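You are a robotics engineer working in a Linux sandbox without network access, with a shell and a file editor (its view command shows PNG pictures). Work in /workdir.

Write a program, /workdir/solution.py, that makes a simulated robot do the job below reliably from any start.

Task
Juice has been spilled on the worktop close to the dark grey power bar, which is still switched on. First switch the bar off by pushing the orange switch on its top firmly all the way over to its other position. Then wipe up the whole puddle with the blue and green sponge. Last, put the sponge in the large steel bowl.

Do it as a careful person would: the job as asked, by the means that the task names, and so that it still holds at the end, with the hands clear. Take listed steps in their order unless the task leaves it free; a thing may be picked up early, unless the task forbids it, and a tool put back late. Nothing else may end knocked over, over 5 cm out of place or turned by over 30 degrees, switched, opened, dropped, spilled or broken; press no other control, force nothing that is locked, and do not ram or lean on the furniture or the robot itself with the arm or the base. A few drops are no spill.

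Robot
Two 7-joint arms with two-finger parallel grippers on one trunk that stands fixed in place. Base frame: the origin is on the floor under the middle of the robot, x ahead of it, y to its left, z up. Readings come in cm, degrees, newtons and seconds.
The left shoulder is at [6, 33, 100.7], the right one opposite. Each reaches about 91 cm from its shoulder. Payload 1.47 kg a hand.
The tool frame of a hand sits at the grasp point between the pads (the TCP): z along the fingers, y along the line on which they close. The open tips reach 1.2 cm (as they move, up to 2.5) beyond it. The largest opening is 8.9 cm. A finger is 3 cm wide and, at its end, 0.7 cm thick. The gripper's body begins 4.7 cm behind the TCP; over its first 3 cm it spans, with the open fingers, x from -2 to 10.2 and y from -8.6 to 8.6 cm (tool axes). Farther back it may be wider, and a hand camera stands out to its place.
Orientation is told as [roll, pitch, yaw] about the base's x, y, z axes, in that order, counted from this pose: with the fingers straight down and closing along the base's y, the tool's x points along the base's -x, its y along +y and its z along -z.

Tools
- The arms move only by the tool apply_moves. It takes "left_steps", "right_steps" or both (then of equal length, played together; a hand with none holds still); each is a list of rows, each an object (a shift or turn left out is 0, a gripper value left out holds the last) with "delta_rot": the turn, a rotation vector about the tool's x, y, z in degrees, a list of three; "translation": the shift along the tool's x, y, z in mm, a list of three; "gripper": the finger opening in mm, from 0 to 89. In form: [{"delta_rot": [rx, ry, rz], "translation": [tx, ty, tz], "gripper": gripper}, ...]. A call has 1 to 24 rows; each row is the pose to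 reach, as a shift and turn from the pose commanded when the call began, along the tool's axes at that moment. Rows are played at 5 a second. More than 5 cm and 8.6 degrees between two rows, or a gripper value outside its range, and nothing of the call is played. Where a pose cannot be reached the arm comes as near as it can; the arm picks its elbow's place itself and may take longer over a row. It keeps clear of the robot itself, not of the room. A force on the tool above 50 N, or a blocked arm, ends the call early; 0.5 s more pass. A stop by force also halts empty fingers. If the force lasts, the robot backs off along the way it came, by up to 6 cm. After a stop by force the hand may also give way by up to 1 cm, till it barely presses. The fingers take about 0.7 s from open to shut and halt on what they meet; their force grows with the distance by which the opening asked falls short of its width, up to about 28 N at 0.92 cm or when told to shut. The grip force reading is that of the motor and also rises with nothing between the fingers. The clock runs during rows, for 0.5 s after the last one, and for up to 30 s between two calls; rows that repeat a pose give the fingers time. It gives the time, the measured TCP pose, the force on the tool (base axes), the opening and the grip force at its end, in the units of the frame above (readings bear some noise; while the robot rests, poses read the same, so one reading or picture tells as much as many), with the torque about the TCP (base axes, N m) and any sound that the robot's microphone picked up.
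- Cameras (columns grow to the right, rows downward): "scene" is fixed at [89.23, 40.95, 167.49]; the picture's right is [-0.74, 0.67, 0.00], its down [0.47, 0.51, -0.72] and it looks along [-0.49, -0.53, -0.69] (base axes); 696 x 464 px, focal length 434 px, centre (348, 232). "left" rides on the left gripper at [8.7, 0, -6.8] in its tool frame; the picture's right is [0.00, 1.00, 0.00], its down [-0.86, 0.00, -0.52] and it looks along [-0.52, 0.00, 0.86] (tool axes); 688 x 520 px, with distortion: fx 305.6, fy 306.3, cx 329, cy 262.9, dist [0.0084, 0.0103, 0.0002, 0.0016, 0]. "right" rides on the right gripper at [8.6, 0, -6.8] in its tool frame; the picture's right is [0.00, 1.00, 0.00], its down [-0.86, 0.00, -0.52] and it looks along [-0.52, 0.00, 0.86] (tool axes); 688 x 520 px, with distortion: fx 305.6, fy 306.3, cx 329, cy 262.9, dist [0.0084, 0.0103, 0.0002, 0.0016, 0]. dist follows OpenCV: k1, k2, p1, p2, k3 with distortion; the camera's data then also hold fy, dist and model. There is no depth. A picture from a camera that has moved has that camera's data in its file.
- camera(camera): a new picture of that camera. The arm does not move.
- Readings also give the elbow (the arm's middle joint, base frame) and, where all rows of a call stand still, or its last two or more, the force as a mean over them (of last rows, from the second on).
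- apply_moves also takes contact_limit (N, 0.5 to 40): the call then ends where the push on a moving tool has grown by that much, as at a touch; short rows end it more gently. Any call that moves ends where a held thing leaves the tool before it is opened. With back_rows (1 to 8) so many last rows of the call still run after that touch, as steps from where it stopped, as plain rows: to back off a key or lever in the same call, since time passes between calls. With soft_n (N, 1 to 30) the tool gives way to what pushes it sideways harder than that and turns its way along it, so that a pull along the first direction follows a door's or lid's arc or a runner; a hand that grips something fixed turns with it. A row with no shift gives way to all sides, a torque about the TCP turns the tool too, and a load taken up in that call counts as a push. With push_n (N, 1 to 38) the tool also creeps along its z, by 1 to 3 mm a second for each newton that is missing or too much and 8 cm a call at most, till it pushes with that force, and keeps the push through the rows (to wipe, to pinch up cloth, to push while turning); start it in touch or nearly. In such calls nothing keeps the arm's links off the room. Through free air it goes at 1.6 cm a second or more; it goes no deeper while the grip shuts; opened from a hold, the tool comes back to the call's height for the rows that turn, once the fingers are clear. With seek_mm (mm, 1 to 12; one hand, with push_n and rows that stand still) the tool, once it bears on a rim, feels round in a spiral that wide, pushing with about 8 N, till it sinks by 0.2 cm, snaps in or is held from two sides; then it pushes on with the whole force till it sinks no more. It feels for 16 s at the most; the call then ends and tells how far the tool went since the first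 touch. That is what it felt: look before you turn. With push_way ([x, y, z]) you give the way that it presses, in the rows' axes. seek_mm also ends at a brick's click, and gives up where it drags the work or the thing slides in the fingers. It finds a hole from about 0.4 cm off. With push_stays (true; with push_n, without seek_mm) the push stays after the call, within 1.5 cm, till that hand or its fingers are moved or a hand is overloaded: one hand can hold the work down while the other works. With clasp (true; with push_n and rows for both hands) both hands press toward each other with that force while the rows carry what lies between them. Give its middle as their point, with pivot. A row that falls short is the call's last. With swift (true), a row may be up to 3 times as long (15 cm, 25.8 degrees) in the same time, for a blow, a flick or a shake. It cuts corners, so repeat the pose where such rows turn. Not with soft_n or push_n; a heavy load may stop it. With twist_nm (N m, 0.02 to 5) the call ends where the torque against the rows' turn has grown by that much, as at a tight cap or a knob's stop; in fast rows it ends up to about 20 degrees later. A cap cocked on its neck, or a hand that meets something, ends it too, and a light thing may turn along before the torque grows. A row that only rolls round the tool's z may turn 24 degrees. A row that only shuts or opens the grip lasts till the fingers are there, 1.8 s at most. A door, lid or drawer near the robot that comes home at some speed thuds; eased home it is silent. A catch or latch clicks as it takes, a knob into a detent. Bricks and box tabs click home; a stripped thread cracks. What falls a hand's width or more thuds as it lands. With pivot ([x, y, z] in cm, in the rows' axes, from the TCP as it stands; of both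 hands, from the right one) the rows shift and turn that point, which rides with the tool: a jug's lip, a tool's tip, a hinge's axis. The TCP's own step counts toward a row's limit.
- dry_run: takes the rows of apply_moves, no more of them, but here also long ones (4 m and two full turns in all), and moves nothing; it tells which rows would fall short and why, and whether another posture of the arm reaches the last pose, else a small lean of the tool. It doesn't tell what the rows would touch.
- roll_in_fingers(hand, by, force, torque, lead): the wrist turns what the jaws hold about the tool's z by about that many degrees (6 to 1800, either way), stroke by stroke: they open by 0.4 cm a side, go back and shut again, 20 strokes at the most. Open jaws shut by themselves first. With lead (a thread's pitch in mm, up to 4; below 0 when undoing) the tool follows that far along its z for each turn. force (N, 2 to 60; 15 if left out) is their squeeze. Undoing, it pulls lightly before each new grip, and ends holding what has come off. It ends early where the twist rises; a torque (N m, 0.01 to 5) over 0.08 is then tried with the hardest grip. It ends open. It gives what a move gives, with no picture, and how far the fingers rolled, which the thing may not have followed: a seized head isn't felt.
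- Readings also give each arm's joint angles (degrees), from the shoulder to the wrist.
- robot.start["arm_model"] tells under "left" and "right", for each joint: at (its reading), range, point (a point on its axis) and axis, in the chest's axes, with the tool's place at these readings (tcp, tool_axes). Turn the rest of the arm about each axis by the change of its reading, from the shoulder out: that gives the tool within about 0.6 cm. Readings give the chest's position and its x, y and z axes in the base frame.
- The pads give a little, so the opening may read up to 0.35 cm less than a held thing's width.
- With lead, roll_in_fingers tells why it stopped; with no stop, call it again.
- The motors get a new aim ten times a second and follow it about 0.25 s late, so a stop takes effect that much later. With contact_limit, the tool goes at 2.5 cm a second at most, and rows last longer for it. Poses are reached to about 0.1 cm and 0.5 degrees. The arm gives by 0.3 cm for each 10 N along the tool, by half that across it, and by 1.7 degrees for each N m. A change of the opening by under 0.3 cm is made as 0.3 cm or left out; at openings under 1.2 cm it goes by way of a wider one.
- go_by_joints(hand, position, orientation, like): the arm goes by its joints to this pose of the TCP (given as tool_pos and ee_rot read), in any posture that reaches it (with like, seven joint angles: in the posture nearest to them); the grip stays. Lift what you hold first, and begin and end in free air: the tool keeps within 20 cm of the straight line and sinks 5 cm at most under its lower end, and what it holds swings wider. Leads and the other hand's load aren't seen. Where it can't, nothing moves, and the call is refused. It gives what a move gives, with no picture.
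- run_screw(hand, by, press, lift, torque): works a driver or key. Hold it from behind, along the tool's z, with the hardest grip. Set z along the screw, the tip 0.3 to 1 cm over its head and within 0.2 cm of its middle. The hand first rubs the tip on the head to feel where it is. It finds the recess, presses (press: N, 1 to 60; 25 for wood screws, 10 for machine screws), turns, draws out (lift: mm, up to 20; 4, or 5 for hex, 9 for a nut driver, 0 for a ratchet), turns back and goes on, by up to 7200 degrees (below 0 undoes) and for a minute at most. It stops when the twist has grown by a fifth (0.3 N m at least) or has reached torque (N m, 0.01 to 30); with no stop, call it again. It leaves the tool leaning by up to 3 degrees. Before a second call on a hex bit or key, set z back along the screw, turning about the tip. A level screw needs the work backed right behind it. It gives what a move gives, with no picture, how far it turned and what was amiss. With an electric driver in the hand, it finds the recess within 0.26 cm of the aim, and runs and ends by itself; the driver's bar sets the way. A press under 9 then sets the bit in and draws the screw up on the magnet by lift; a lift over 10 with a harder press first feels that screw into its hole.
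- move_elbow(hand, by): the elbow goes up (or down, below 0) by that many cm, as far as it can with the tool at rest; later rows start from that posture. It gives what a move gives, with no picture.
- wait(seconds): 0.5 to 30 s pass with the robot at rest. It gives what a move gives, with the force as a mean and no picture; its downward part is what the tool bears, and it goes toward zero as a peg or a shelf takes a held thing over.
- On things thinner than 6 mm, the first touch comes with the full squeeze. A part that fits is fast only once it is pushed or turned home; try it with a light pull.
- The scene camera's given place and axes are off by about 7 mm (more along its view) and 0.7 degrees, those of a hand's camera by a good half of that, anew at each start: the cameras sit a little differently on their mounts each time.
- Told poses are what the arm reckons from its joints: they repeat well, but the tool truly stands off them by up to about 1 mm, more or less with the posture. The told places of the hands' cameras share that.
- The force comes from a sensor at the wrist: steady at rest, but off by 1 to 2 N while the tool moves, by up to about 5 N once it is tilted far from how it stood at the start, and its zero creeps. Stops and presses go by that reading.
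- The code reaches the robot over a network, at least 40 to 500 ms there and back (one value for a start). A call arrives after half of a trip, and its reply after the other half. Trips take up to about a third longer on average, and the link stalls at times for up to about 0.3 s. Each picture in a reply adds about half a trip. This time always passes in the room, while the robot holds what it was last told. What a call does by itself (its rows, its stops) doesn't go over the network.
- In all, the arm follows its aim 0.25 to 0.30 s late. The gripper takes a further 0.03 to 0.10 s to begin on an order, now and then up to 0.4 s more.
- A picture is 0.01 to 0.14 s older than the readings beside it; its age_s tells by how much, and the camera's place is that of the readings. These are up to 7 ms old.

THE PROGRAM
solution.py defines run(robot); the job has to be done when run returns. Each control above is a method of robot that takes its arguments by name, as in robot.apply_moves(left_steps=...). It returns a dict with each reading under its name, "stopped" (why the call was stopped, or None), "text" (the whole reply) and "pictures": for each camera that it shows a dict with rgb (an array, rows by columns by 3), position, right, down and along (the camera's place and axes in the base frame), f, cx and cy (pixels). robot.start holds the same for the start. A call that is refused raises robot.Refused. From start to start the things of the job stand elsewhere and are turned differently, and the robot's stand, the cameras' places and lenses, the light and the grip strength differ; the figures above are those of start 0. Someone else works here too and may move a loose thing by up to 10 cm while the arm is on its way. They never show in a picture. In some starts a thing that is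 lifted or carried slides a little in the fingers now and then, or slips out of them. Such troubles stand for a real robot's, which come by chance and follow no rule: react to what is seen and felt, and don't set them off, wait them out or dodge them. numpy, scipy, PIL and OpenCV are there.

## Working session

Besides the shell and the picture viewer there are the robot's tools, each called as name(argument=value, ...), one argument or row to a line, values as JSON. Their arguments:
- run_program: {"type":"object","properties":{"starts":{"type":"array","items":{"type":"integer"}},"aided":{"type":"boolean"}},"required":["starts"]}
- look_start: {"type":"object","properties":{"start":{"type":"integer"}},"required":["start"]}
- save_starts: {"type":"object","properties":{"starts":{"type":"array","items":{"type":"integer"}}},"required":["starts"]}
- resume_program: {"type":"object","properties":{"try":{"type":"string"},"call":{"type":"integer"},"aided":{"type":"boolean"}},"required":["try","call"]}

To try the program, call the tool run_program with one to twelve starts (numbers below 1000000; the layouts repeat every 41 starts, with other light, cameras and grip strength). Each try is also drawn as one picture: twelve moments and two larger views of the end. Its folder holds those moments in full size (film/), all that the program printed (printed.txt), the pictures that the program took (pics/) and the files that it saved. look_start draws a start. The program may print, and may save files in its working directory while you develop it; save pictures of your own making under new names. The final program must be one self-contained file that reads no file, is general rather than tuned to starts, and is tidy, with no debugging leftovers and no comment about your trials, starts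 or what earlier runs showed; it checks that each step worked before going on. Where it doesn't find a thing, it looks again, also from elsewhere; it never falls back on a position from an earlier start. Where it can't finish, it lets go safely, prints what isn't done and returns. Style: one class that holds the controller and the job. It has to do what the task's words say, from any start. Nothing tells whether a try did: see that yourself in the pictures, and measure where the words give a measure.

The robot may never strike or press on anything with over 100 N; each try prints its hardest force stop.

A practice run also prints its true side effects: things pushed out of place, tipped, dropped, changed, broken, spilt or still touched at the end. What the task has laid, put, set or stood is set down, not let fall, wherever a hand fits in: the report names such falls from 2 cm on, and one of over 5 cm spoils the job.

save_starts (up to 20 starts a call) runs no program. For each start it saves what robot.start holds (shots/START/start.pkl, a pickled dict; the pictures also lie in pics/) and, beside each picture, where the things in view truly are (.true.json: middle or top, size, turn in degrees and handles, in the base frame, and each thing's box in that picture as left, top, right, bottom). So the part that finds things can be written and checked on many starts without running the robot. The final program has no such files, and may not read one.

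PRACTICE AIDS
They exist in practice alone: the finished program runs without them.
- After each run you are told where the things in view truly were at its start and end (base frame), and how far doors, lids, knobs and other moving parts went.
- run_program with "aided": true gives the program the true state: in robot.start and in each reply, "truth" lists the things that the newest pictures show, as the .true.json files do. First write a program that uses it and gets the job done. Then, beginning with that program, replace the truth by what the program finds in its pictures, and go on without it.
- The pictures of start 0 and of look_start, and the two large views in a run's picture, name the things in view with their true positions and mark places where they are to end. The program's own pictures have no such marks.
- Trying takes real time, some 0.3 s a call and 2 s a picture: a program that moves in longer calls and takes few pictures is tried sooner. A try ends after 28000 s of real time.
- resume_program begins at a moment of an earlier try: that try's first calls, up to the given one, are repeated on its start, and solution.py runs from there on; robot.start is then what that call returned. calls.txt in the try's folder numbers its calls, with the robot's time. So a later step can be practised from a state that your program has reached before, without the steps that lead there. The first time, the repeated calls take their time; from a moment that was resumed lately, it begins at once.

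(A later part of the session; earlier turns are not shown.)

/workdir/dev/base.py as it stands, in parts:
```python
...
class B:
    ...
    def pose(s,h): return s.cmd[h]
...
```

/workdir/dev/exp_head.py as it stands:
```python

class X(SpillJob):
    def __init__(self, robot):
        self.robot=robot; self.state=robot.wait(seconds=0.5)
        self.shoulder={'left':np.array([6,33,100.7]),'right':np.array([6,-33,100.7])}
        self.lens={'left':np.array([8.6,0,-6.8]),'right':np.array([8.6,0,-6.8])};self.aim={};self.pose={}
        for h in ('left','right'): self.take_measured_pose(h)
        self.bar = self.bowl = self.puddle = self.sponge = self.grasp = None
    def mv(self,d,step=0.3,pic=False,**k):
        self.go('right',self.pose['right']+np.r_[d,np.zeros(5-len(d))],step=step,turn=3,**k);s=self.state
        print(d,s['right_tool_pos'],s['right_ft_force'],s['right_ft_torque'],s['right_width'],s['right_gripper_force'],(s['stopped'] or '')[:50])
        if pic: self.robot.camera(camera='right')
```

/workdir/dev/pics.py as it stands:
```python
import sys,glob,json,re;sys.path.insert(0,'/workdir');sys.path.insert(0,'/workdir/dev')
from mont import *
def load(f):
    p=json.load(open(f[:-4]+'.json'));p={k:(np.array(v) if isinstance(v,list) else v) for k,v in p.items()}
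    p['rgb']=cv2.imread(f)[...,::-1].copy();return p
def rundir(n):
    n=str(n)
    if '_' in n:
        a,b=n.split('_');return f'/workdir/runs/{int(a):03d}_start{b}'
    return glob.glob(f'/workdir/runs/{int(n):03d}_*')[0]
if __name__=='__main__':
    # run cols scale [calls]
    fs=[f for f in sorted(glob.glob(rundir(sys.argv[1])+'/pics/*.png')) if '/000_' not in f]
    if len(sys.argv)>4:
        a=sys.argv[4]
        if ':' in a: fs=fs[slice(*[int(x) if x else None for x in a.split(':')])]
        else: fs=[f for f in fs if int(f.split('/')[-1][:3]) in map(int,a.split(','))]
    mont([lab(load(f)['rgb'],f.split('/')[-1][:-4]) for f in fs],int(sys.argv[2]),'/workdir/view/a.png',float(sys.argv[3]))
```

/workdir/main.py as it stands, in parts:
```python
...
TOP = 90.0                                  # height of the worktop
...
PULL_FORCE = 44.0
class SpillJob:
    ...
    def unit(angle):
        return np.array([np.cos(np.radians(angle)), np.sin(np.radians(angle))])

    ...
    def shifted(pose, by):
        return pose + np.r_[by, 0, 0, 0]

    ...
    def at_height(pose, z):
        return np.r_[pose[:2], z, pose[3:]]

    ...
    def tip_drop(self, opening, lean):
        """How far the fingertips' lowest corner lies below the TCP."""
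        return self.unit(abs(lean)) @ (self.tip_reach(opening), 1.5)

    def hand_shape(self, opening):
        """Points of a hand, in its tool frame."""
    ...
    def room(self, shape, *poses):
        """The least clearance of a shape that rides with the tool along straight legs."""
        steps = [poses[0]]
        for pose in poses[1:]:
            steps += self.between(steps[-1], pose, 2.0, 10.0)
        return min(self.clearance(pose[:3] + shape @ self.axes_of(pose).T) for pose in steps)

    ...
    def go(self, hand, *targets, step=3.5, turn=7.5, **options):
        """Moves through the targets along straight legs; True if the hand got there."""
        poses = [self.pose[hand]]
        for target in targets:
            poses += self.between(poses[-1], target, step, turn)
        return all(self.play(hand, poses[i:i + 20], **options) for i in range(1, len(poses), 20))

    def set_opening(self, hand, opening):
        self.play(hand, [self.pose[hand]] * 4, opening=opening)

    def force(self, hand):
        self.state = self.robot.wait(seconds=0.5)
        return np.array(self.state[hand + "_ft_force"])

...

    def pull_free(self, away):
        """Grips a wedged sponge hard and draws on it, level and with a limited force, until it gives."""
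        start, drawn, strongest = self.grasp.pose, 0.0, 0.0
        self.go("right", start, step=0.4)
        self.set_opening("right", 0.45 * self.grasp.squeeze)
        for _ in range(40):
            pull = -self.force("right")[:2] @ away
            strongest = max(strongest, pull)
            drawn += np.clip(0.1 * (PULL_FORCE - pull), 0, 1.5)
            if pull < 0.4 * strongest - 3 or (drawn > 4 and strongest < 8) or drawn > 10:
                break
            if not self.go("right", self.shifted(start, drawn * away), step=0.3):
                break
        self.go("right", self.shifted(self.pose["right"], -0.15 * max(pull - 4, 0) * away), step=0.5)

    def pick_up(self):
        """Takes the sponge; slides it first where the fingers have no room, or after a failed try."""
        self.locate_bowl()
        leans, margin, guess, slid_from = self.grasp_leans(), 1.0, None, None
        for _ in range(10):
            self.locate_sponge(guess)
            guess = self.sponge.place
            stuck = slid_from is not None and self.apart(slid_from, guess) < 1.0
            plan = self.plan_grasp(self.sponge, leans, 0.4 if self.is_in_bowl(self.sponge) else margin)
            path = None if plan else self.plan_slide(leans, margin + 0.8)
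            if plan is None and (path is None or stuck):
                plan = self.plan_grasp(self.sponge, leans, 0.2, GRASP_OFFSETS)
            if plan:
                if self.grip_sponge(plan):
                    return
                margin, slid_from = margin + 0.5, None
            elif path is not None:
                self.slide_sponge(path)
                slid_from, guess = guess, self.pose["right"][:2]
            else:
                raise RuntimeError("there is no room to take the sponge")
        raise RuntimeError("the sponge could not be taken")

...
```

run_program(
  starts=[106],
  aided=true,
)

```text
start 106: the program ran to its end; ended at 393 s after 216 calls; force stops 0; side effects: sponge was laid on the spill, not wiped over it; picture: runs/025_start106/film.png
truly, at the start (base frame, cm): power bar switch middle [70.3, 15.3, 93.9], slid to 1.0 (shut 0.0, open 1.0); sponge middle [63.4, 2.6, 91.6]; steel mixing bowl middle [59.6, -31.2, 96.2], turned -84.0 degrees; cards drawer middle [58.5, 32.7, 97.5], slid to 0.0 (shut 0.0, open 10.0); headers drawer middle [58.5, 32.7, 92.0], slid to 0.0 (shut 0.0, open 10.0); boards drawer middle [58.5, 41.0, 97.5], slid to 0.0 (shut 0.0, open 10.0); parts chest middle [58.0, 41.0, 95.6], turned 90.0 degrees; heat sinks drawer middle [58.5, 41.0, 92.0], slid to 0.0 (shut 0.0, open 10.0)
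truly, at the end (base frame, cm): power bar switch middle [70.3, 14.3, 93.9], slid to -0.0 (shut 0.0, open 1.0); sponge middle [63.3, 2.4, 91.6]; steel mixing bowl middle [59.6, -31.2, 96.2], turned -84.0 degrees; boards drawer middle [58.5, 41.0, 97.5], slid to 0.0 (shut 0.0, open 10.0); parts chest middle [58.0, 41.0, 95.6], turned 90.0 degrees; cards drawer middle [58.5, 32.7, 97.5], slid to 0.0 (shut 0.0, open 10.0); cells drawer middle [58.5, 49.3, 97.5], slid to 0.0 (shut 0.0, open 10.0); heat sinks drawer middle [58.5, 41.0, 92.0], slid to 0.0 (shut 0.0, open 10.0); headers drawer middle [58.5, 32.7, 92.0], slid to 0.0 (shut 0.0, open 10.0); sticks drawer middle [58.5, 49.3, 92.0], slid to 0.0 (shut 0.0, open 10.0); system master stick middle [67.6, 23.8, 90.4], turned 102.0 degrees; small monitor middle [75.7, -56.6, 95.0], turned 93.0 degrees; fan rotor middle [78.4, 58.3, 96.0], turned to -0.0 degrees (shut -10000000.0, open 10000000.0)
truly, parts that move: power bar switch slides from 0 (shut) to 10 (open) mm: 10 at the start, -0 to 10 on the way, -0 at the end; cards drawer slides from 0 (shut) to 100 (open) mm: 0 at the start, 0 to 0 on the way, 0 at the end; headers drawer slides from 0 (shut) to 100 (open) mm: 0 at the start, 0 to 0 on the way, 0 at the end; boards drawer slides from 0 (shut) to 100 (open) mm: 0 at the start, 0 to 0 on the way, 0 at the end; heat sinks drawer slides from 0 (shut) to 100 (open) mm: 0 at the start, 0 to 0 on the way, 0 at the end; cells drawer slides from 0 (shut) to 100 (open) mm: 0 at the start, 0 to 0 on the way, 0 at the end; sticks drawer slides from 0 (shut) to 100 (open) mm: 0 at the start, 0 to 0 on the way, 0 at the end; write button slides from 0 (shut) to 1 (open) mm: -0 at the start, -0 to -0 on the way, -0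 at the end
Stopped: the sponge could not be taken
Not done: wipe up the puddle; put the sponge in the bowl
```

```bash
cd /workdir && cp main.py solution.py; awk '/pick_up/{p=1} p' runs/025_start106/trace.txt | cut -c1-175 | sed -n 8,75p; python dev/pics.py 24_106 3 0.75 47,49,52,66,68,87
```

```text
  pic right  = find_sponge {place=[63.8,2.1] angle=7.42 shape=(9.50,6.50,3.20) misfit=0.21}
  = plan_grasp {pose=[63.5,2.0,93.3,7.4,16.0] opening=8.85 squeeze=4.42 ahead=0.36 offset=0.00 room=3.75 merit=2.03}
# grip_sponge {pose=[63.5,2.0,93.3,7.4,16.0] opening=8.85 squeeze=4.42 ahead=0.36 offset=0.00 room=3.75 merit=2.03}
  t61.4 r n4 o8.85 to[63.5,2.0,108.5,7.4,16.0] at[63.4,2.0,108.6] F[-0.3,0.1,0.0] w8.83/0.0 E123
  pic scene  = find_bowl {place=[59.0,-29.8] score=0.66}
  pic right  = find_sponge {place=[63.6,1.9] angle=7.42 shape=(9.50,6.50,3.20) misfit=0.29}
  t65.6 r n8  to[63.5,2.0,97.8,7.4,16.0] at[63.4,2.0,97.8] F[-0.1,0.1,0.2] w8.83/0.0 E124
  pic right  = find_sponge {place=[63.5,2.0] angle=7.14 shape=(9.50,6.50,3.20) misfit=0.31}
  t68.7 r n10 c5.00 to[63.1,1.9,93.3,7.4,16.0] at[63.1,1.9,93.4] F[-0.4,0.1,0.2] w8.83/0.0 E123
  pic right  = find_sponge {place=[63.4,2.0] angle=7.19 shape=(9.50,6.50,3.20) misfit=0.26}
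  t71.1 r n4 o4.42 to[63.1,1.9,93.3,7.4,16.0] at[63.0,2.1,93.7] F[-2.2,0.9,3.9] w4.63/7.3 E124
# lift_out
  t73.0 r n7 c6.00 to[60.6,1.9,93.7,7.4,16.0] at[62.3,2.0,94.0] F[2.0,1.2,0.6] w4.6/5.7 E124 stopped in row 5 (right hand): TOUCH
# pull_free [-1.0,0.0]
  t74.3 r n3  to[63.1,1.9,93.3,7.4,16.0] at[62.9,2.1,93.6] F[-4.0,0.2,5.5] w4.68/7.4 E123
  t77.3 r n4 o1.99 to[63.1,1.9,93.3,7.4,16.0] at[62.9,2.1,93.9] F[-4.5,0.3,8.6] w2.64/16.4 E124
  = force [-4.5,0.1,8.6]
  t79.6 r n1  to[63.1,1.9,93.3,7.4,16.0] at[62.9,2.1,93.9] F[-4.5,0.3,8.6] w2.64/16.1 E124
  = lift_out False
  t83.4 r n4 o8.85 to[63.1,1.9,93.3,7.4,16.0] at[62.8,2.2,94.4] F[-0.1,-0.3,0.2] w8.88/0.0 E124
  = grip_sponge False
  t84.9 r n3  to[63.1,1.9,96.8,7.4,16.0] at[63.0,1.9,96.6] F[-0.3,0.2,0.0] w8.88/0.2 E124
  t86.8 r n5  to[63.1,1.9,108.5,7.4,16.0] at[63.1,1.9,108.3] F[-0.9,0.1,0.3] w8.88/0.1 E124
  t88.4 r n4 o0 to[58.8,-1.0,108.6,31.3,20.0] at[58.8,-1.0,108.4] F[0.0,0.5,-0.3] w0.0/18.6 E128
  pic right  = find_sponge {place=[63.6,1.9] angle=7.80 shape=(9.50,6.50,3.20) misfit=0.07}
  = plan_grasp {pose=[63.3,1.9,93.3,7.8,16.0] opening=8.85 squeeze=4.42 ahead=0.36 offset=0.00 room=3.95 merit=2.04}
# grip_sponge {pose=[63.3,1.9,93.3,7.8,16.0] opening=8.85 squeeze=4.42 ahead=0.36 offset=0.00 room=3.95 merit=2.04}
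  t90.4 r n4 o8.85 to[63.3,1.9,108.5,7.8,16.0] at[63.3,1.8,108.4] F[-0.2,0.0,0.5] w8.83/0.0 E123
  pic scene  = find_bowl {place=[59.0,-29.8] score=0.66}
  pic right  = find_sponge {place=[63.5,1.8] angle=7.71 shape=(9.50,6.50,3.20) misfit=0.20}
  t93.7 r n8  to[63.3,1.9,97.8,7.8,16.0] at[63.3,1.8,97.6] F[-0.4,-0.2,0.2] w8.83/0.2 E124
  pic right  = find_sponge {place=[63.4,1.8] angle=7.59 shape=(9.50,6.50,3.20) misfit=0.15}
  t97.0 r n10 c5.00 to[63.0,1.8,93.3,7.8,16.0] at[63.0,1.8,93.2] F[-0.3,0.0,0.5] w8.83/0.1 E123
  pic right  = find_sponge {place=[63.3,1.9] angle=7.59 shape=(9.50,6.50,3.20) misfit=0.14}
  t99.8 r n4 o4.42 to[63.0,1.8,93.3,7.8,16.0] at[62.9,2.0,93.6] F[-2.5,1.4,4.4] w4.72/7.4 E123
# lift_out
  t101.5 r n7 c6.00 to[60.5,1.8,93.7,7.8,16.0] at[62.3,2.0,93.8] F[1.8,1.4,1.5] w4.68/6.0 E124 stopped in row 4 (right hand): TOUCH
# pull_free [-1.0,0.0]
  t102.9 r n3  to[63.0,1.8,93.3,7.8,16.0] at[62.8,2.0,93.5] F[-3.2,0.9,4.5] w4.72/7.4 E124
  t105.6 r n4 o1.99 to[63.0,1.8,93.3,7.8,16.0] at[62.8,2.0,93.8] F[-3.4,1.2,7.5] w2.68/16.8 E124
  = force [-3.5,1.3,7.6]
  t107.9 r n1  to[63.0,1.8,93.3,7.8,16.0] at[62.8,2.0,93.8] F[-3.5,1.3,7.6] w2.68/15.7 E124
  = lift_out False
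  t111.4 r n4 o8.85 to[63.0,1.8,93.3,7.8,16.0] at[62.7,2.1,94.2] F[-0.4,0.1,0.4] w8.8/0.0 E124
  = grip_sponge False
  t112.9 r n3  to[63.0,1.8,96.8,7.8,16.0] at[63.0,1.7,96.8] F[-0.2,0.0,0.5] w8.8/0.1 E124
  t114.8 r n5  to[63.0,1.8,108.5,7.8,16.0] at[63.0,1.8,108.3] F[-0.2,0.1,0.1] w8.8/0.1 E124
  t116.4 r n4 o0 to[58.7,-1.1,108.6,31.2,20.0] at[58.6,-1.1,108.5] F[0.0,-0.1,-0.1] w0.0/20.5 E128
  pic right  = find_sponge {place=[63.7,1.9] angle=7.99 shape=(9.50,6.50,3.20) misfit=0.10}
  = plan_grasp {pose=[63.3,1.8,93.3,8.0,16.0] opening=8.85 squeeze=4.42 ahead=0.36 offset=0.00 room=3.93 merit=2.04}
# grip_sponge {pose=[63.3,1.8,93.3,8.0,16.0] opening=8.85 squeeze=4.42 ahead=0.36 offset=0.00 room=3.93 merit=2.04}
  t118.6 r n4 o8.85 to[63.3,1.8,108.5,8.0,16.0] at[63.4,1.8,108.3] F[-0.5,0.0,0.2] w8.83/0.1 E123
  pic scene  = find_bowl {place=[59.0,-29.8] score=0.66}
  pic right  = find_sponge {place=[63.5,1.8] angle=7.93 shape=(9.50,6.50,3.20) misfit=0.15}
  t122.0 r n8  to[63.3,1.8,97.8,8.0,16.0] at[63.3,1.8,97.7] F[-0.4,0.0,0.7] w8.83/0.0 E124
  pic right  = find_sponge {place=[63.4,1.8] angle=7.85 shape=(9.50,6.50,3.20) misfit=0.17}
  t125.2 r n10 c5.00 to[63.0,1.8,93.3,8.0,16.0] at[63.0,1.7,93.2] F[-0.6,-0.3,0.3] w8.83/0.1 E124
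  pic right  = find_sponge {place=[63.3,1.8] angle=7.70 shape=(9.50,6.50,3.20) misfit=0.12}
  t127.8 r n4 o4.42 to[63.0,1.8,93.3,8.0,16.0] at[62.9,2.0,93.6] F[-2.0,1.5,4.2] w4.72/6.9 E124
# lift_out
  t129.5 r n7 c6.00 to[60.5,1.8,93.7,8.0,16.0] at[62.3,1.9,93.8] F[2.2,1.6,1.3] w4.68/6.3 E124 stopped in row 5 (right hand): TOUCH
# pull_free [-1.0,0.0]
  t130.9 r n3  to[63.0,1.8,93.3,8.0,16.0] at[62.8,2.0,93.6] F[-3.3,0.9,4.7] w4.72/7.4 E124
  t133.7 r n4 o1.99 to[63.0,1.8,93.3,8.0,16.0] at[62.8,2.0,93.9] F[-3.8,1.1,8.0] w2.64/16.3 E124
  = force [-3.8,1.1,8.0]
  t136.0 r n1  to[63.0,1.8,93.3,8.0,16.0] at[62.8,2.0,93.9] F[-3.8,1.2,8.1] w2.64/16.5 E124
  = lift_out False
  t139.3 r n4 o8.85 to[63.0,1.8,93.3,8.0,16.0] at[62.7,2.1,94.3] F[-0.3,-0.2,0.5] w8.8/0.0 E124
```

View /workdir/view/a.png

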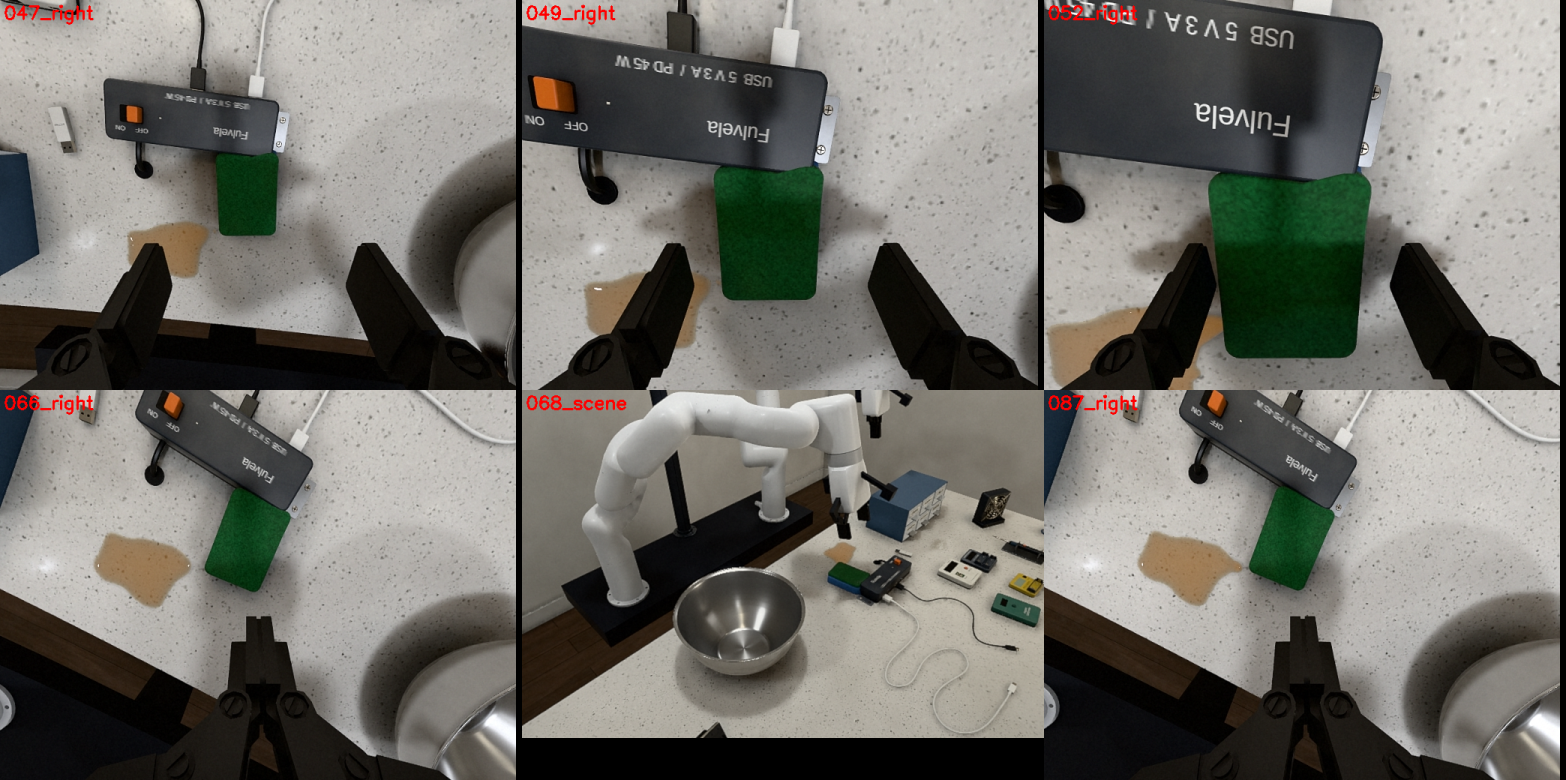

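```bash
cd /workdir && ls runs | grep -E "start(24|65)$" | tr '\n' ' '; echo; for d in runs/*_start24; do if grep -q "class X" $d/solution.py; then echo "== $d"; awk '/^def run/{n++} n>=2' $d/solution.py | head -20 | cut -c1-200; head -c 1300 $d/printed.txt; fi; done | head -90
```

```text
009_start24 010_start24 011_start24 012_start24 013_start24 014_start24 015_start24 017_start24 018_start24 019_start24 024_start65 
== runs/011_start24
def run(robot):
    j=X(robot)
    j.set_opening('right',2.0); j.mv([0,0,0])
    for i in range(5): j.mv([-1,0,0.0],pic=i in(1,3))
    for i in range(3): print(j.force('right'), robot.wait(seconds=2)['right_ft_force'])
    robot.camera(camera='right');robot.camera(camera='scene')
[0, 0, 0] [63.14, 2.72, 93.94] [-2.8, -1.7, 6.4] [-0.04, 0.06, -0.02] 2.52 19.2 
[-1, 0, 0.0] [62.5, 2.57, 93.99] [5.0, -0.2, 5.6] [-0.03, -0.11, -0.02] 2.56 18.1 
[-1, 0, 0.0] [61.88, 2.46, 93.98] [11.9, 0.9, 4.5] [-0.01, -0.19, -0.01] 2.56 18.4 
[-1, 0, 0.0] [61.15, 2.36, 94.04] [18.8, 1.8, 2.8] [0.01, -0.32, -0.01] 2.56 18.7 
[-1, 0, 0.0] [60.59, 2.19, 94.07] [25.6, 3.4, 1.0] [0.06, -0.44, 0.01] 2.56 19.0 
[-1, 0, 0.0] [59.84, 2.12, 94.08] [30.8, 3.5, 0.6] [0.04, -0.52, 0.01] 2.56 18.7 
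[30.6  3.5  0.7] [30.7, 3.5, 0.7]
[30.5  3.4  0.8] [30.5, 3.4, 0.8]
[30.4  3.3  0.7] [30.6, 3.4, 0.7]
== runs/012_start24
def run(robot):
    j=X(robot)
    j.set_opening('right',2.5); j.mv([0,0,0.5])
    for i in range(8): j.mv([0,-1,0.0],pic=i in(2,5))
    robot.camera(camera='right');robot.camera(camera='scene')
[0, 0, 0.5] [63.07, 2.69, 94.09] [-1.8, -0.7, 3.3] [-0.05, 0.04, -0.03] 2.8 15.2 
[0, -1, 0.0] [62.99, 2.06, 94.16] [-1.3, 3.3, 2.7] [0.1, 0.02, 0.02] 2.8 14.8 
[0, -1, 0.0] [62.96, 1.29, 94.16] [-0.3, 5.9, 2.7] [0.15, 0.06, 0.09] 2.8 14.5 
[0, -1, 0.0] [62.91, 0.53, 94.19] [1.0, 9.0, 2.0] [0.21, 0.01, 0.16] 2.8 15.0 
[0, -1, 0.0] [62.9, -0.2, 94.23] [2.4, 12.1, 1.6] [0.28, -0.02, 0.23] 2.8 15.0 
[0, -1, 0.0] [62.9, -0.99, 94.36] [4.0, 15.6, 1.2] [0.38, -0.04, 0.31] 2.8 14.9 
[0, -1, 0.0] [62.87, -1.67, 94.42] [4.6, 18.2, 1.5] [0.45, -0.06, 0.35] 2.8 14.9 
[0, -1, 0.0] [62.94, -2.79, 94.56] [3.2, 16.5, 3.5] [0.48, -0.11, 0.34] 2.84 12.2 
[0, -1, 0.0] [62.91, -3.57, 94.62] [4.5, 19.2, 4.4] [0.55, -0.13, 0.36] 2.84 11.6 
== runs/013_start24
def run(robot):
    j=X(robot)
    j.set_opening('right',1.5); j.mv([0,0,0.5])
    j.mv([-4,0,0.0])
    for i in range(3):
        j.mv([0,-3,0.0,-20]);j.mv([0,6,0,40],pic=True);j.mv([0,-3,0,-20])
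        j.mv([-.7,0,0])
    robot.camera(camera='scene')
[0, 0, 0.5] [63.08, 2.72, 94.19] [-2.5, -1.3, 4.0] [-0.02, 0.04, -0.03] 2.2 23.4 
[-4, 0, 0.0] [60.54, 2.16, 94.42] [26.7, 3.7, -0.2] [0.07, -0.47, 0.01] 2.2 22.8 
[0, -3, 0.0, -20] [59.69, 0.26, 95.05] [11.9, 9.0, 8.4] [0.28, -0.34, 0.07] 1.72 8.4 
[0, 6, 0, 40] [59.82, 4.99, 94.78] [4.6, -7.6, 9.9] [-0.32, -0.17, -0.1] 1.6 5.4 
[0, -3, 0, -20] [59.63, 2.73, 94.95] [6.4, 1.1, 9.6] [-0.04, -0.19, 0.04] 1.6 5.7 
[-0.7, 0, 0] [59.05, 2.71, 94.89] [7.8, 2.3, 8.5] [0.04, -0.19, 0.03] 1.6 5.0 
[0, -3, 0.0, -20] [58.7, 0.34, 94.8] [6.4, 7.8, 6.6] [0.13, -0.23, 0.09] 1.64 3.2 
[0, 6, 0, 40] [58.73, 4.96, 94.75] [0.5, -1.6, 3.8] [-0.12, -0.04, -0.02] 1.52 0.6 stopped in row 19 (right hand): the held thing lef
[0, -3, 0, -20] [58.69, 2.33, 94.91] [2.4, 3.5, 3.9] [0.01, -0.06, 0.07] 1.56 0.2 
[-0.7, 0, 0] [58.23, 2.24, 94.9] [4.9, 3.5, 3.4] [0.0, -0.14, 0.07] 1.52 0.5 
[0, -3, 0.0, -20] [57.9, -0.47, 94.82] [2.1, 5.1, 2.4] [0.05, -0.08, 0.1] 1.6 2.5 
[0, 6, 0, 40] [57.88, 4.95, 94.66] [-1.9, -1.6, 3.0] [-0.07, -0.05, -0.05] 1.52 0.4 
[0, -3, 0, -20] [57.83, 2.34, 94.65] [-1.5, 2.7, 2.8] [-0.01, 0.0, 0.04] 1.52 0.0 
[-0.7, 0, 0] [57.25, 2.2, 94.6] [0.6, 2.6, 2.5] [0.01, -0.02, 0.05] 1.52 0.1 
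== runs/014_start24
def run(robot):
    j=X(robot)
    j.set_opening('right',2.0); j.mv([0,0,0])
    j.mv([-5,0,0.0])
    for i in range(8):
        j.mv([-0.6,0,0.0],pic=i%2)
        f=robot.wait(seconds=4)['right_ft_force'];print(f)
        if f[0]>45 or f[0]<10: break
    for i in range(3):print(robot.wait(seconds=20)['right_ft_force'])
    robot.camera(camera='right');robot.camera(camera='scene')
[0, 0, 0] [63.14, 2.72, 93.94] [-2.9, -1.6, 6.4] [-0.05, 0.04, -0.03] 2.52 19.2 
[-5, 0, 0.0] [59.84, 2.06, 94.08] [30.5, 3.9, 0.7] [0.04, -0.55, 0.0] 2.56 18.4 
[-0.6, 0, 0.0] [59.39, 2.03, 94.11] [33.5, 3.6, 0.1] [0.06, -0.61, 0.02] 2.56 18.7 
[33.6, 3.8, 0.0]
[-0.6, 0, 0.0] [59.01, 1.97, 94.13] [37.9, 4.2, -1.0] [0.06, -0.69, 0.03] 2.56 18.2 
[37.9, 4.3, -0.8]
[-0.6, 0, 0.0] [58.62, 1.91, 94.19] [41.4, 4.9, -1.4] [0.07, -0.74, 0.01] 2.56 18.2 
[40.3, 4.7, -1.0]
[-0.6, 0, 0.0] [56.03, 2.76, 94.02] [3.3, 1.0, 6.1] [0.01, -0.11, 0.0] 2.48 15.9 
[3.4, 1.0, 6.2]
[3.3, 1.1, 6.2]
[3.2, 1.0, 6.1]
[3.1, 1.1, 6.4]
== runs/017_start24
def run(robot):
    j=X(robot);print(j.pose)
    j.set_opening('right',0)
    lean=12.;head=35.
    spot=np.array([64.8,8.8]);back=j.tip_reach(0)*j.unit(lean)[1]*j.unit(head)
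    pose=np.r_[spot-back,TOP+0.8+j.tip_drop(0,lean),head,lean]
    j.travel('right',j.raised(pose,5),opening=0)
    print(j.go('right',pose,step=0.5,contact_limit=5.0))
    robot.camera(camera='right')
    way=np.array([0,-1.]);drawn=0
    for k in range(22):
```

```bash
cd /workdir && grep -n -E " (6[89]|7[0-3])\.[0-9] s" runs/025_start106/calls.txt; cat main.py dev/exp_head.py > solution.py; cat >> solution.py <<'E'
def run(robot):
    j=X(robot)
    j.set_opening('right',2.0); j.mv([0,0,0])
    for i in range(9):
        j.mv([-0.3,0,1.0],pic=i in (3,6))
        if j.state['stopped']: break
    robot.camera(camera='scene')
E
```

```text
42:42 68.7 s apply_moves
43:43 69.0 s camera
44:44 71.1 s apply_moves
45:45 73.0 s apply_moves
```

resume_program(
  try="025_start106",
  call=44,
  aided=true,
)

```text
start 106: the program ran to its end; ended at 84 s after 10 calls; force stops 0; side effects: sponge was laid on the spill, not wiped over it; picture: runs/026_start106/film.png
truly, at the start (base frame, cm): power bar switch middle [70.3, 15.3, 93.9], slid to 1.0 (shut 0.0, open 1.0); sponge middle [63.4, 2.6, 91.6]; steel mixing bowl middle [59.6, -31.2, 96.2], turned -84.0 degrees; cards drawer middle [58.5, 32.7, 97.5], slid to 0.0 (shut 0.0, open 10.0); headers drawer middle [58.5, 32.7, 92.0], slid to 0.0 (shut 0.0, open 10.0); boards drawer middle [58.5, 41.0, 97.5], slid to 0.0 (shut 0.0, open 10.0); parts chest middle [58.0, 41.0, 95.6], turned 90.0 degrees; heat sinks drawer middle [58.5, 41.0, 92.0], slid to 0.0 (shut 0.0, open 10.0)
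truly, at the end (base frame, cm): power bar switch middle [70.3, 14.3, 93.9], slid to -0.0 (shut 0.0, open 1.0); sponge middle [63.3, 2.5, 91.6]; steel mixing bowl middle [59.6, -31.2, 96.2], turned -84.0 degrees; white wide plug middle [74.3, 3.0, 91.2], turned 90.0 degrees; black wide plug middle [74.3, 9.0, 91.2], turned 90.0 degrees; boards drawer middle [58.5, 41.0, 97.5], slid to 0.0 (shut 0.0, open 10.0); system master stick middle [67.6, 23.8, 90.4], turned 102.0 degrees; parts chest middle [58.0, 41.0, 95.6], turned 90.0 degrees; cards drawer middle [58.5, 32.7, 97.5], slid to 0.0 (shut 0.0, open 10.0); cells drawer middle [58.5, 49.3, 97.5], slid to 0.0 (shut 0.0, open 10.0); heat sinks drawer middle [58.5, 41.0, 92.0], slid to 0.0 (shut 0.0, open 10.0); headers drawer middle [58.5, 32.7, 92.0], slid to 0.0 (shut 0.0, open 10.0); black charging lead middle [88.9, 10.7, 90.3]; sticks drawer middle [58.5, 49.3, 92.0], slid to 0.0 (shut 0.0, open 10.0); card writer middle [83.5, 25.0, 91.0], turned 90.0 degrees; white charging lead middle [92.6, -8.3, 90.2]
truly, parts that move: power bar switch slides from 0 (shut) to 10 (open) mm: 10 at the start, -0 to 10 on the way, -0 at the end; cards drawer slides from 0 (shut) to 100 (open) mm: 0 at the start, 0 to 0 on the way, 0 at the end; headers drawer slides from 0 (shut) to 100 (open) mm: 0 at the start, 0 to 0 on the way, 0 at the end; boards drawer slides from 0 (shut) to 100 (open) mm: 0 at the start, 0 to 0 on the way, 0 at the end; heat sinks drawer slides from 0 (shut) to 100 (open) mm: 0 at the start, 0 to 0 on the way, 0 at the end; cells drawer slides from 0 (shut) to 100 (open) mm: 0 at the start, 0 to 0 on the way, 0 at the end; sticks drawer slides from 0 (shut) to 100 (open) mm: 0 at the start, 0 to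 0 on the way, 0 at the end; fan rotor turns from -1e+07 (shut) to 1e+07 (open) degrees: -0 at the start, -0 to -0 on the way, -0 at the end
[0, 0, 0] [63.08, 2.19, 94.05] [-3.5, 0.6, 7.3] [0.05, 0.0, 0.0] 2.59 16.4 
[-0.3, 0, 1.0] [62.81, 2.04, 94.5] [-0.1, 1.7, 2.5] [0.16, -0.02, 0.03] 2.56 15.6 
[-0.3, 0, 1.0] [62.58, 1.91, 95.09] [2.3, 2.2, -1.1] [0.11, -0.09, 0.02] 2.44 13.0 
[-0.3, 0, 1.0] [62.29, 1.77, 95.96] [2.6, 1.5, -2.9] [0.08, -0.12, 0.01] 2.23 6.7 
[-0.3, 0, 1.0] [62.13, 1.77, 96.81] [4.8, 1.6, -4.0] [0.1, -0.18, 0.0] 2.21 6.6 
[-0.3, 0, 1.0] [61.6, 1.9, 98.37] [-0.1, -0.1, 0.3] [0.02, 0.01, -0.01] 1.92 0.0 stopped in row 4 (right hand): the held thing left
```

```bash
cd /workdir && cat main.py dev/exp_head.py > solution.py; cat >> solution.py <<'E'
def run(robot):
    j=X(robot)
    j.set_opening('right',1.3); j.mv([0,0,0])
    j.mv([-3,0,0]);top=0
    for i in range(14):
        j.mv([-0.4,0,0])
        f=j.state['right_ft_force'][0];top=max(top,f)
        if j.state['stopped'] or f<0.5*top: break
    robot.camera(camera='right')
E
```

```text
(no output)
```

resume_program(
  try="025_start106",
  call=44,
  aided=true,
)

```text
start 106: the program ran to its end; ended at 92 s after 16 calls; force stops 0; side effects: sponge is still touched; sponge was laid on the spill, not wiped over it; picture: runs/027_start106/film.png
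truly, at the start (base frame, cm): power bar switch middle [70.3, 15.3, 93.9], slid to 1.0 (shut 0.0, open 1.0); sponge middle [63.4, 2.6, 91.6]; steel mixing bowl middle [59.6, -31.2, 96.2], turned -84.0 degrees; cards drawer middle [58.5, 32.7, 97.5], slid to 0.0 (shut 0.0, open 10.0); headers drawer middle [58.5, 32.7, 92.0], slid to 0.0 (shut 0.0, open 10.0); boards drawer middle [58.5, 41.0, 97.5], slid to 0.0 (shut 0.0, open 10.0); parts chest middle [58.0, 41.0, 95.6], turned 90.0 degrees; heat sinks drawer middle [58.5, 41.0, 92.0], slid to 0.0 (shut 0.0, open 10.0)
truly, at the end (base frame, cm): power bar switch middle [70.3, 14.3, 93.9], slid to -0.0 (shut 0.0, open 1.0); sponge middle [62.5, 2.9, 91.5]; steel mixing bowl middle [59.6, -31.2, 96.2], turned -84.0 degrees; white wide plug middle [74.3, 3.0, 91.2], turned 90.0 degrees; black wide plug middle [74.3, 9.0, 91.2], turned 90.0 degrees; boards drawer middle [58.5, 41.0, 97.5], slid to 0.0 (shut 0.0, open 10.0); parts chest middle [58.0, 41.0, 95.6], turned 90.0 degrees; cards drawer middle [58.5, 32.7, 97.5], slid to 0.0 (shut 0.0, open 10.0); system master stick middle [67.6, 23.8, 90.4], turned 102.0 degrees; cells drawer middle [58.5, 49.3, 97.5], slid to 0.0 (shut 0.0, open 10.0); heat sinks drawer middle [58.5, 41.0, 92.0], slid to 0.0 (shut 0.0, open 10.0); headers drawer middle [58.5, 32.7, 92.0], slid to 0.0 (shut 0.0, open 10.0); sticks drawer middle [58.5, 49.3, 92.0], slid to 0.0 (shut 0.0, open 10.0); black charging lead middle [88.9, 10.7, 90.3]; card writer middle [83.5, 25.0, 91.0], turned 90.0 degrees; white charging lead middle [92.6, -8.3, 90.2]
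truly, parts that move: power bar switch slides from 0 (shut) to 10 (open) mm: 10 at the start, -0 to 10 on the way, -0 at the end; cards drawer slides from 0 (shut) to 100 (open) mm: 0 at the start, 0 to 0 on the way, 0 at the end; headers drawer slides from 0 (shut) to 100 (open) mm: 0 at the start, 0 to 0 on the way, 0 at the end; boards drawer slides from 0 (shut) to 100 (open) mm: 0 at the start, 0 to 0 on the way, 0 at the end; heat sinks drawer slides from 0 (shut) to 100 (open) mm: 0 at the start, 0 to 0 on the way, 0 at the end; cells drawer slides from 0 (shut) to 100 (open) mm: 0 at the start, 0 to 0 on the way, 0 at the end; sticks drawer slides from 0 (shut) to 100 (open) mm: 0 at the start, 0 to 0 on the way, 0 at the end
[0, 0, 0] [63.08, 2.19, 94.1] [-4.0, 0.8, 8.3] [0.05, 0.05, 0.0] 2.21 21.6 
[-3, 0, 0] [61.12, 1.86, 94.3] [17.7, 3.7, 4.5] [0.15, -0.43, 0.02] 2.21 21.5 
[-0.4, 0, 0] [60.89, 1.83, 94.33] [19.8, 4.3, 5.0] [0.09, -0.44, 0.02] 2.21 20.5 
[-0.4, 0, 0] [60.54, 1.76, 94.37] [22.4, 4.8, 5.1] [0.1, -0.51, 0.01] 2.16 20.3 
[-0.4, 0, 0] [60.36, 1.73, 94.42] [24.6, 5.1, 4.9] [0.14, -0.53, 0.03] 2.16 20.6 
[-0.4, 0, 0] [59.82, 1.72, 94.65] [20.7, 2.4, 9.2] [0.11, -0.51, 0.0] 1.73 11.4 
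[-0.4, 0, 0] [59.46, 1.72, 94.73] [21.1, 2.6, 8.5] [0.06, -0.56, 0.0] 1.68 9.9 
[-0.4, 0, 0] [59.22, 1.69, 94.74] [23.4, 3.0, 8.9] [0.05, -0.58, 0.0] 1.73 9.9 
[-0.4, 0, 0] [58.41, 1.71, 94.67] [14.5, 0.0, 9.8] [-0.01, -0.51, -0.04] 1.6 7.4 
[-0.4, 0, 0] [58.09, 1.65, 94.61] [16.8, 0.4, 9.9] [0.01, -0.48, -0.05] 1.6 7.8 
[-0.4, 0, 0] [57.84, 1.63, 94.63] [19.9, 0.7, 8.3] [0.05, -0.5, -0.04] 1.6 7.4 
[-0.4, 0, 0] [57.04, 1.63, 94.38] [12.4, -1.3, 7.6] [0.03, -0.37, -0.06] 1.51 5.1 
[-0.4, 0, 0] [56.47, 1.6, 94.13] [7.4, -3.0, 6.0] [0.02, -0.42, -0.03] 1.4 2.7
```

```bash
cd /workdir && cat main.py dev/exp_head.py > solution.py; cat >> solution.py <<'E'
def run(robot):
    j=X(robot);p=j.shifted(j.pose['right'],0.8*j.unit(j.pose['right'][3]))
    for o in (8.85,7.0,5.5,4.0,2.2):
        q=j.at_height(p,TOP+0.2+j.tip_drop(o,p[4]))
        j.go('right',q,step=0.3,opening=o);s=j.state
        print(o,q[2].round(2),s['right_tool_pos'],s['right_ft_force'],s['right_width'],s['right_gripper_force'])
    j.mv([0,0,0]);robot.camera(camera='right')
    j.mv([-3,0,0]);top=0
    for i in range(14):
        j.mv([-0.5,0,0])
        f=j.state['right_ft_force'][0];top=max(top,f)
        if j.state['stopped'] or f<0.5*top: break
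    robot.camera(camera='right')
E
```

```text
(no output)
```

resume_program(
  try="025_start106",
  call=43,
  aided=true,
)

```text
start 106: the program ran to its end; ended at 90 s after 16 calls; force stops 0; side effects: sponge is still touched; sponge was laid on the spill, not wiped over it; picture: runs/028_start106/film.png
truly, at the start (base frame, cm): power bar switch middle [70.3, 15.3, 93.9], slid to 1.0 (shut 0.0, open 1.0); sponge middle [63.4, 2.6, 91.6]; steel mixing bowl middle [59.6, -31.2, 96.2], turned -84.0 degrees; cards drawer middle [58.5, 32.7, 97.5], slid to 0.0 (shut 0.0, open 10.0); headers drawer middle [58.5, 32.7, 92.0], slid to 0.0 (shut 0.0, open 10.0); boards drawer middle [58.5, 41.0, 97.5], slid to 0.0 (shut 0.0, open 10.0); parts chest middle [58.0, 41.0, 95.6], turned 90.0 degrees; heat sinks drawer middle [58.5, 41.0, 92.0], slid to 0.0 (shut 0.0, open 10.0)
truly, at the end (base frame, cm): power bar switch middle [70.3, 14.3, 93.9], slid to -0.0 (shut 0.0, open 1.0); sponge middle [58.1, 2.0, 91.7]; steel mixing bowl middle [59.6, -31.2, 96.2], turned -84.0 degrees; white wide plug middle [74.3, 3.0, 91.2], turned 90.0 degrees; black wide plug middle [74.3, 9.0, 91.2], turned 90.0 degrees; boards drawer middle [58.5, 41.0, 97.5], slid to 0.0 (shut 0.0, open 10.0); system master stick middle [67.6, 23.8, 90.4], turned 102.0 degrees; parts chest middle [58.0, 41.0, 95.6], turned 90.0 degrees; cards drawer middle [58.5, 32.7, 97.5], slid to 0.0 (shut 0.0, open 10.0); cells drawer middle [58.5, 49.3, 97.5], slid to 0.0 (shut 0.0, open 10.0); heat sinks drawer middle [58.5, 41.0, 92.0], slid to 0.0 (shut 0.0, open 10.0); headers drawer middle [58.5, 32.7, 92.0], slid to 0.0 (shut 0.0, open 10.0); sticks drawer middle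 [58.5, 49.3, 92.0], slid to 0.0 (shut 0.0, open 10.0); black charging lead middle [88.9, 10.7, 90.3]; card writer middle [83.5, 25.0, 91.0], turned 90.0 degrees; white charging lead middle [92.6, -8.3, 90.2]
truly, parts that move: power bar switch slides from 0 (shut) to 10 (open) mm: 10 at the start, -0 to 10 on the way, -0 at the end; cards drawer slides from 0 (shut) to 100 (open) mm: 0 at the start, 0 to 0 on the way, 0 at the end; headers drawer slides from 0 (shut) to 100 (open) mm: 0 at the start, 0 to 0 on the way, 0 at the end; boards drawer slides from 0 (shut) to 100 (open) mm: 0 at the start, 0 to 0 on the way, 0 at the end; heat sinks drawer slides from 0 (shut) to 100 (open) mm: 0 at the start, 0 to 0 on the way, 0 at the end; cells drawer slides from 0 (shut) to 100 (open) mm: 0 at the start, 0 to 0 on the way, 0 at the end; sticks drawer slides from 0 (shut) to 100 (open) mm: 0 at the start, 0 to 0 on the way, 0 at the end; fan rotor turns from -1e+07 (shut) to 1e+07 (open) degrees: -0 at the start, -0 to -0 on the way, -0 at the end
8.85 91.77 [63.93, 2.04, 91.75] [-0.6, -0.6, 0.5] 8.83 0.1
7.0 92.37 [63.84, 2.1, 92.21] [-1.2, 1.2, 0.1] 7.08 0.2
5.5 92.69 [63.84, 2.13, 92.6] [-2.6, 1.9, -0.5] 5.64 4.3
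4.0 92.89 [63.79, 2.12, 92.87] [-2.7, 0.9, -0.3] 4.37 9.3
2.2 92.99 [63.8, 2.11, 92.99] [-4.0, 1.2, 0.1] 2.88 16.8
[0, 0, 0] [63.82, 2.12, 92.97] [-3.8, 1.1, -0.1] [0.04, 0.06, 0.05] 2.88 16.9 
[-3, 0, 0] [61.83, 1.78, 93.11] [19.2, 5.3, -3.8] [0.09, -0.19, 0.08] 2.88 16.7 
[-0.5, 0, 0] [61.49, 1.76, 93.12] [22.1, 6.2, -4.4] [0.08, -0.2, 0.08] 2.88 16.3 
[-0.5, 0, 0] [61.16, 1.69, 93.1] [25.6, 6.8, -4.6] [0.06, -0.28, 0.08] 2.88 16.6 
[-0.5, 0, 0] [60.9, 1.63, 93.16] [29.0, 7.5, -5.2] [0.04, -0.3, 0.07] 2.88 15.9 
[-0.5, 0, 0] [60.51, 1.56, 93.22] [31.4, 7.6, -5.6] [0.08, -0.38, 0.06] 2.83 16.6 
[-0.5, 0, 0] [60.07, 1.48, 93.24] [31.6, 5.6, -4.5] [0.13, -0.33, 0.12] 2.83 15.8 
[-0.5, 0, 0] [57.87, 2.18, 93.15] [-0.6, 0.2, 1.6] [0.07, -0.15, 0.0] 2.83 16.1
```

```bash
cd /workdir && python - <<'E'
s=open('main.py').read()
a=s[s.index('    def pull_free(self, away):'):s.index('    def pick_up(self):')]
b='''    def grip_deep(self):
        """Takes the sponge anew, harder and lower; the hand rises as the shutting fingers reach farther."""
        pose, wide = self.grasp.pose, self.grasp.opening
        self.go("right", pose, step=0.4)
        self.set_opening("right", wide)
        low = self.at_height(pose, TOP + 0.2 + self.tip_drop(wide, pose[4]))
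        if self.room(self.hand_shape(wide), low) > 0.2:
            self.go("right", low, step=0.3, contact_limit=5.0)
        tips = self.pose["right"][2] - self.tip_drop(wide, pose[4])
        for opening in np.linspace(wide, 0.5 * self.grasp.squeeze, 5)[1:]:
            z = min(tips + self.tip_drop(opening, pose[4]), pose[2])
            self.go("right", self.at_height(pose, z), step=0.3, opening=opening)

    def pull_free(self, away):
        """Draws on a wedged sponge, level and with a limited force, until it gives."""
        self.grip_deep()
        start, drawn, strongest = self.pose["right"], 0.0, 0.0
        for _ in range(20):
            pull = -self.force("right")[:2] @ away
            strongest = max(strongest, pull)
            free = pull < 0.4 * strongest if strongest > 8 else drawn >= 3
            drawn += np.clip(0.1 * (PULL_FORCE - pull), 0, 1.0)
            if free or drawn > 10 or not self.go("right", self.shifted(start, drawn * away), step=0.3):
                break
        self.go("right", self.shifted(self.pose["right"], -0.15 * max(pull - 4, 0) * away), step=0.5)

'''
s=s.replace(a,b);open('main.py','w').write(s)
E
cat main.py dev/trace.py > solution.py
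```

```text
(no output)
```

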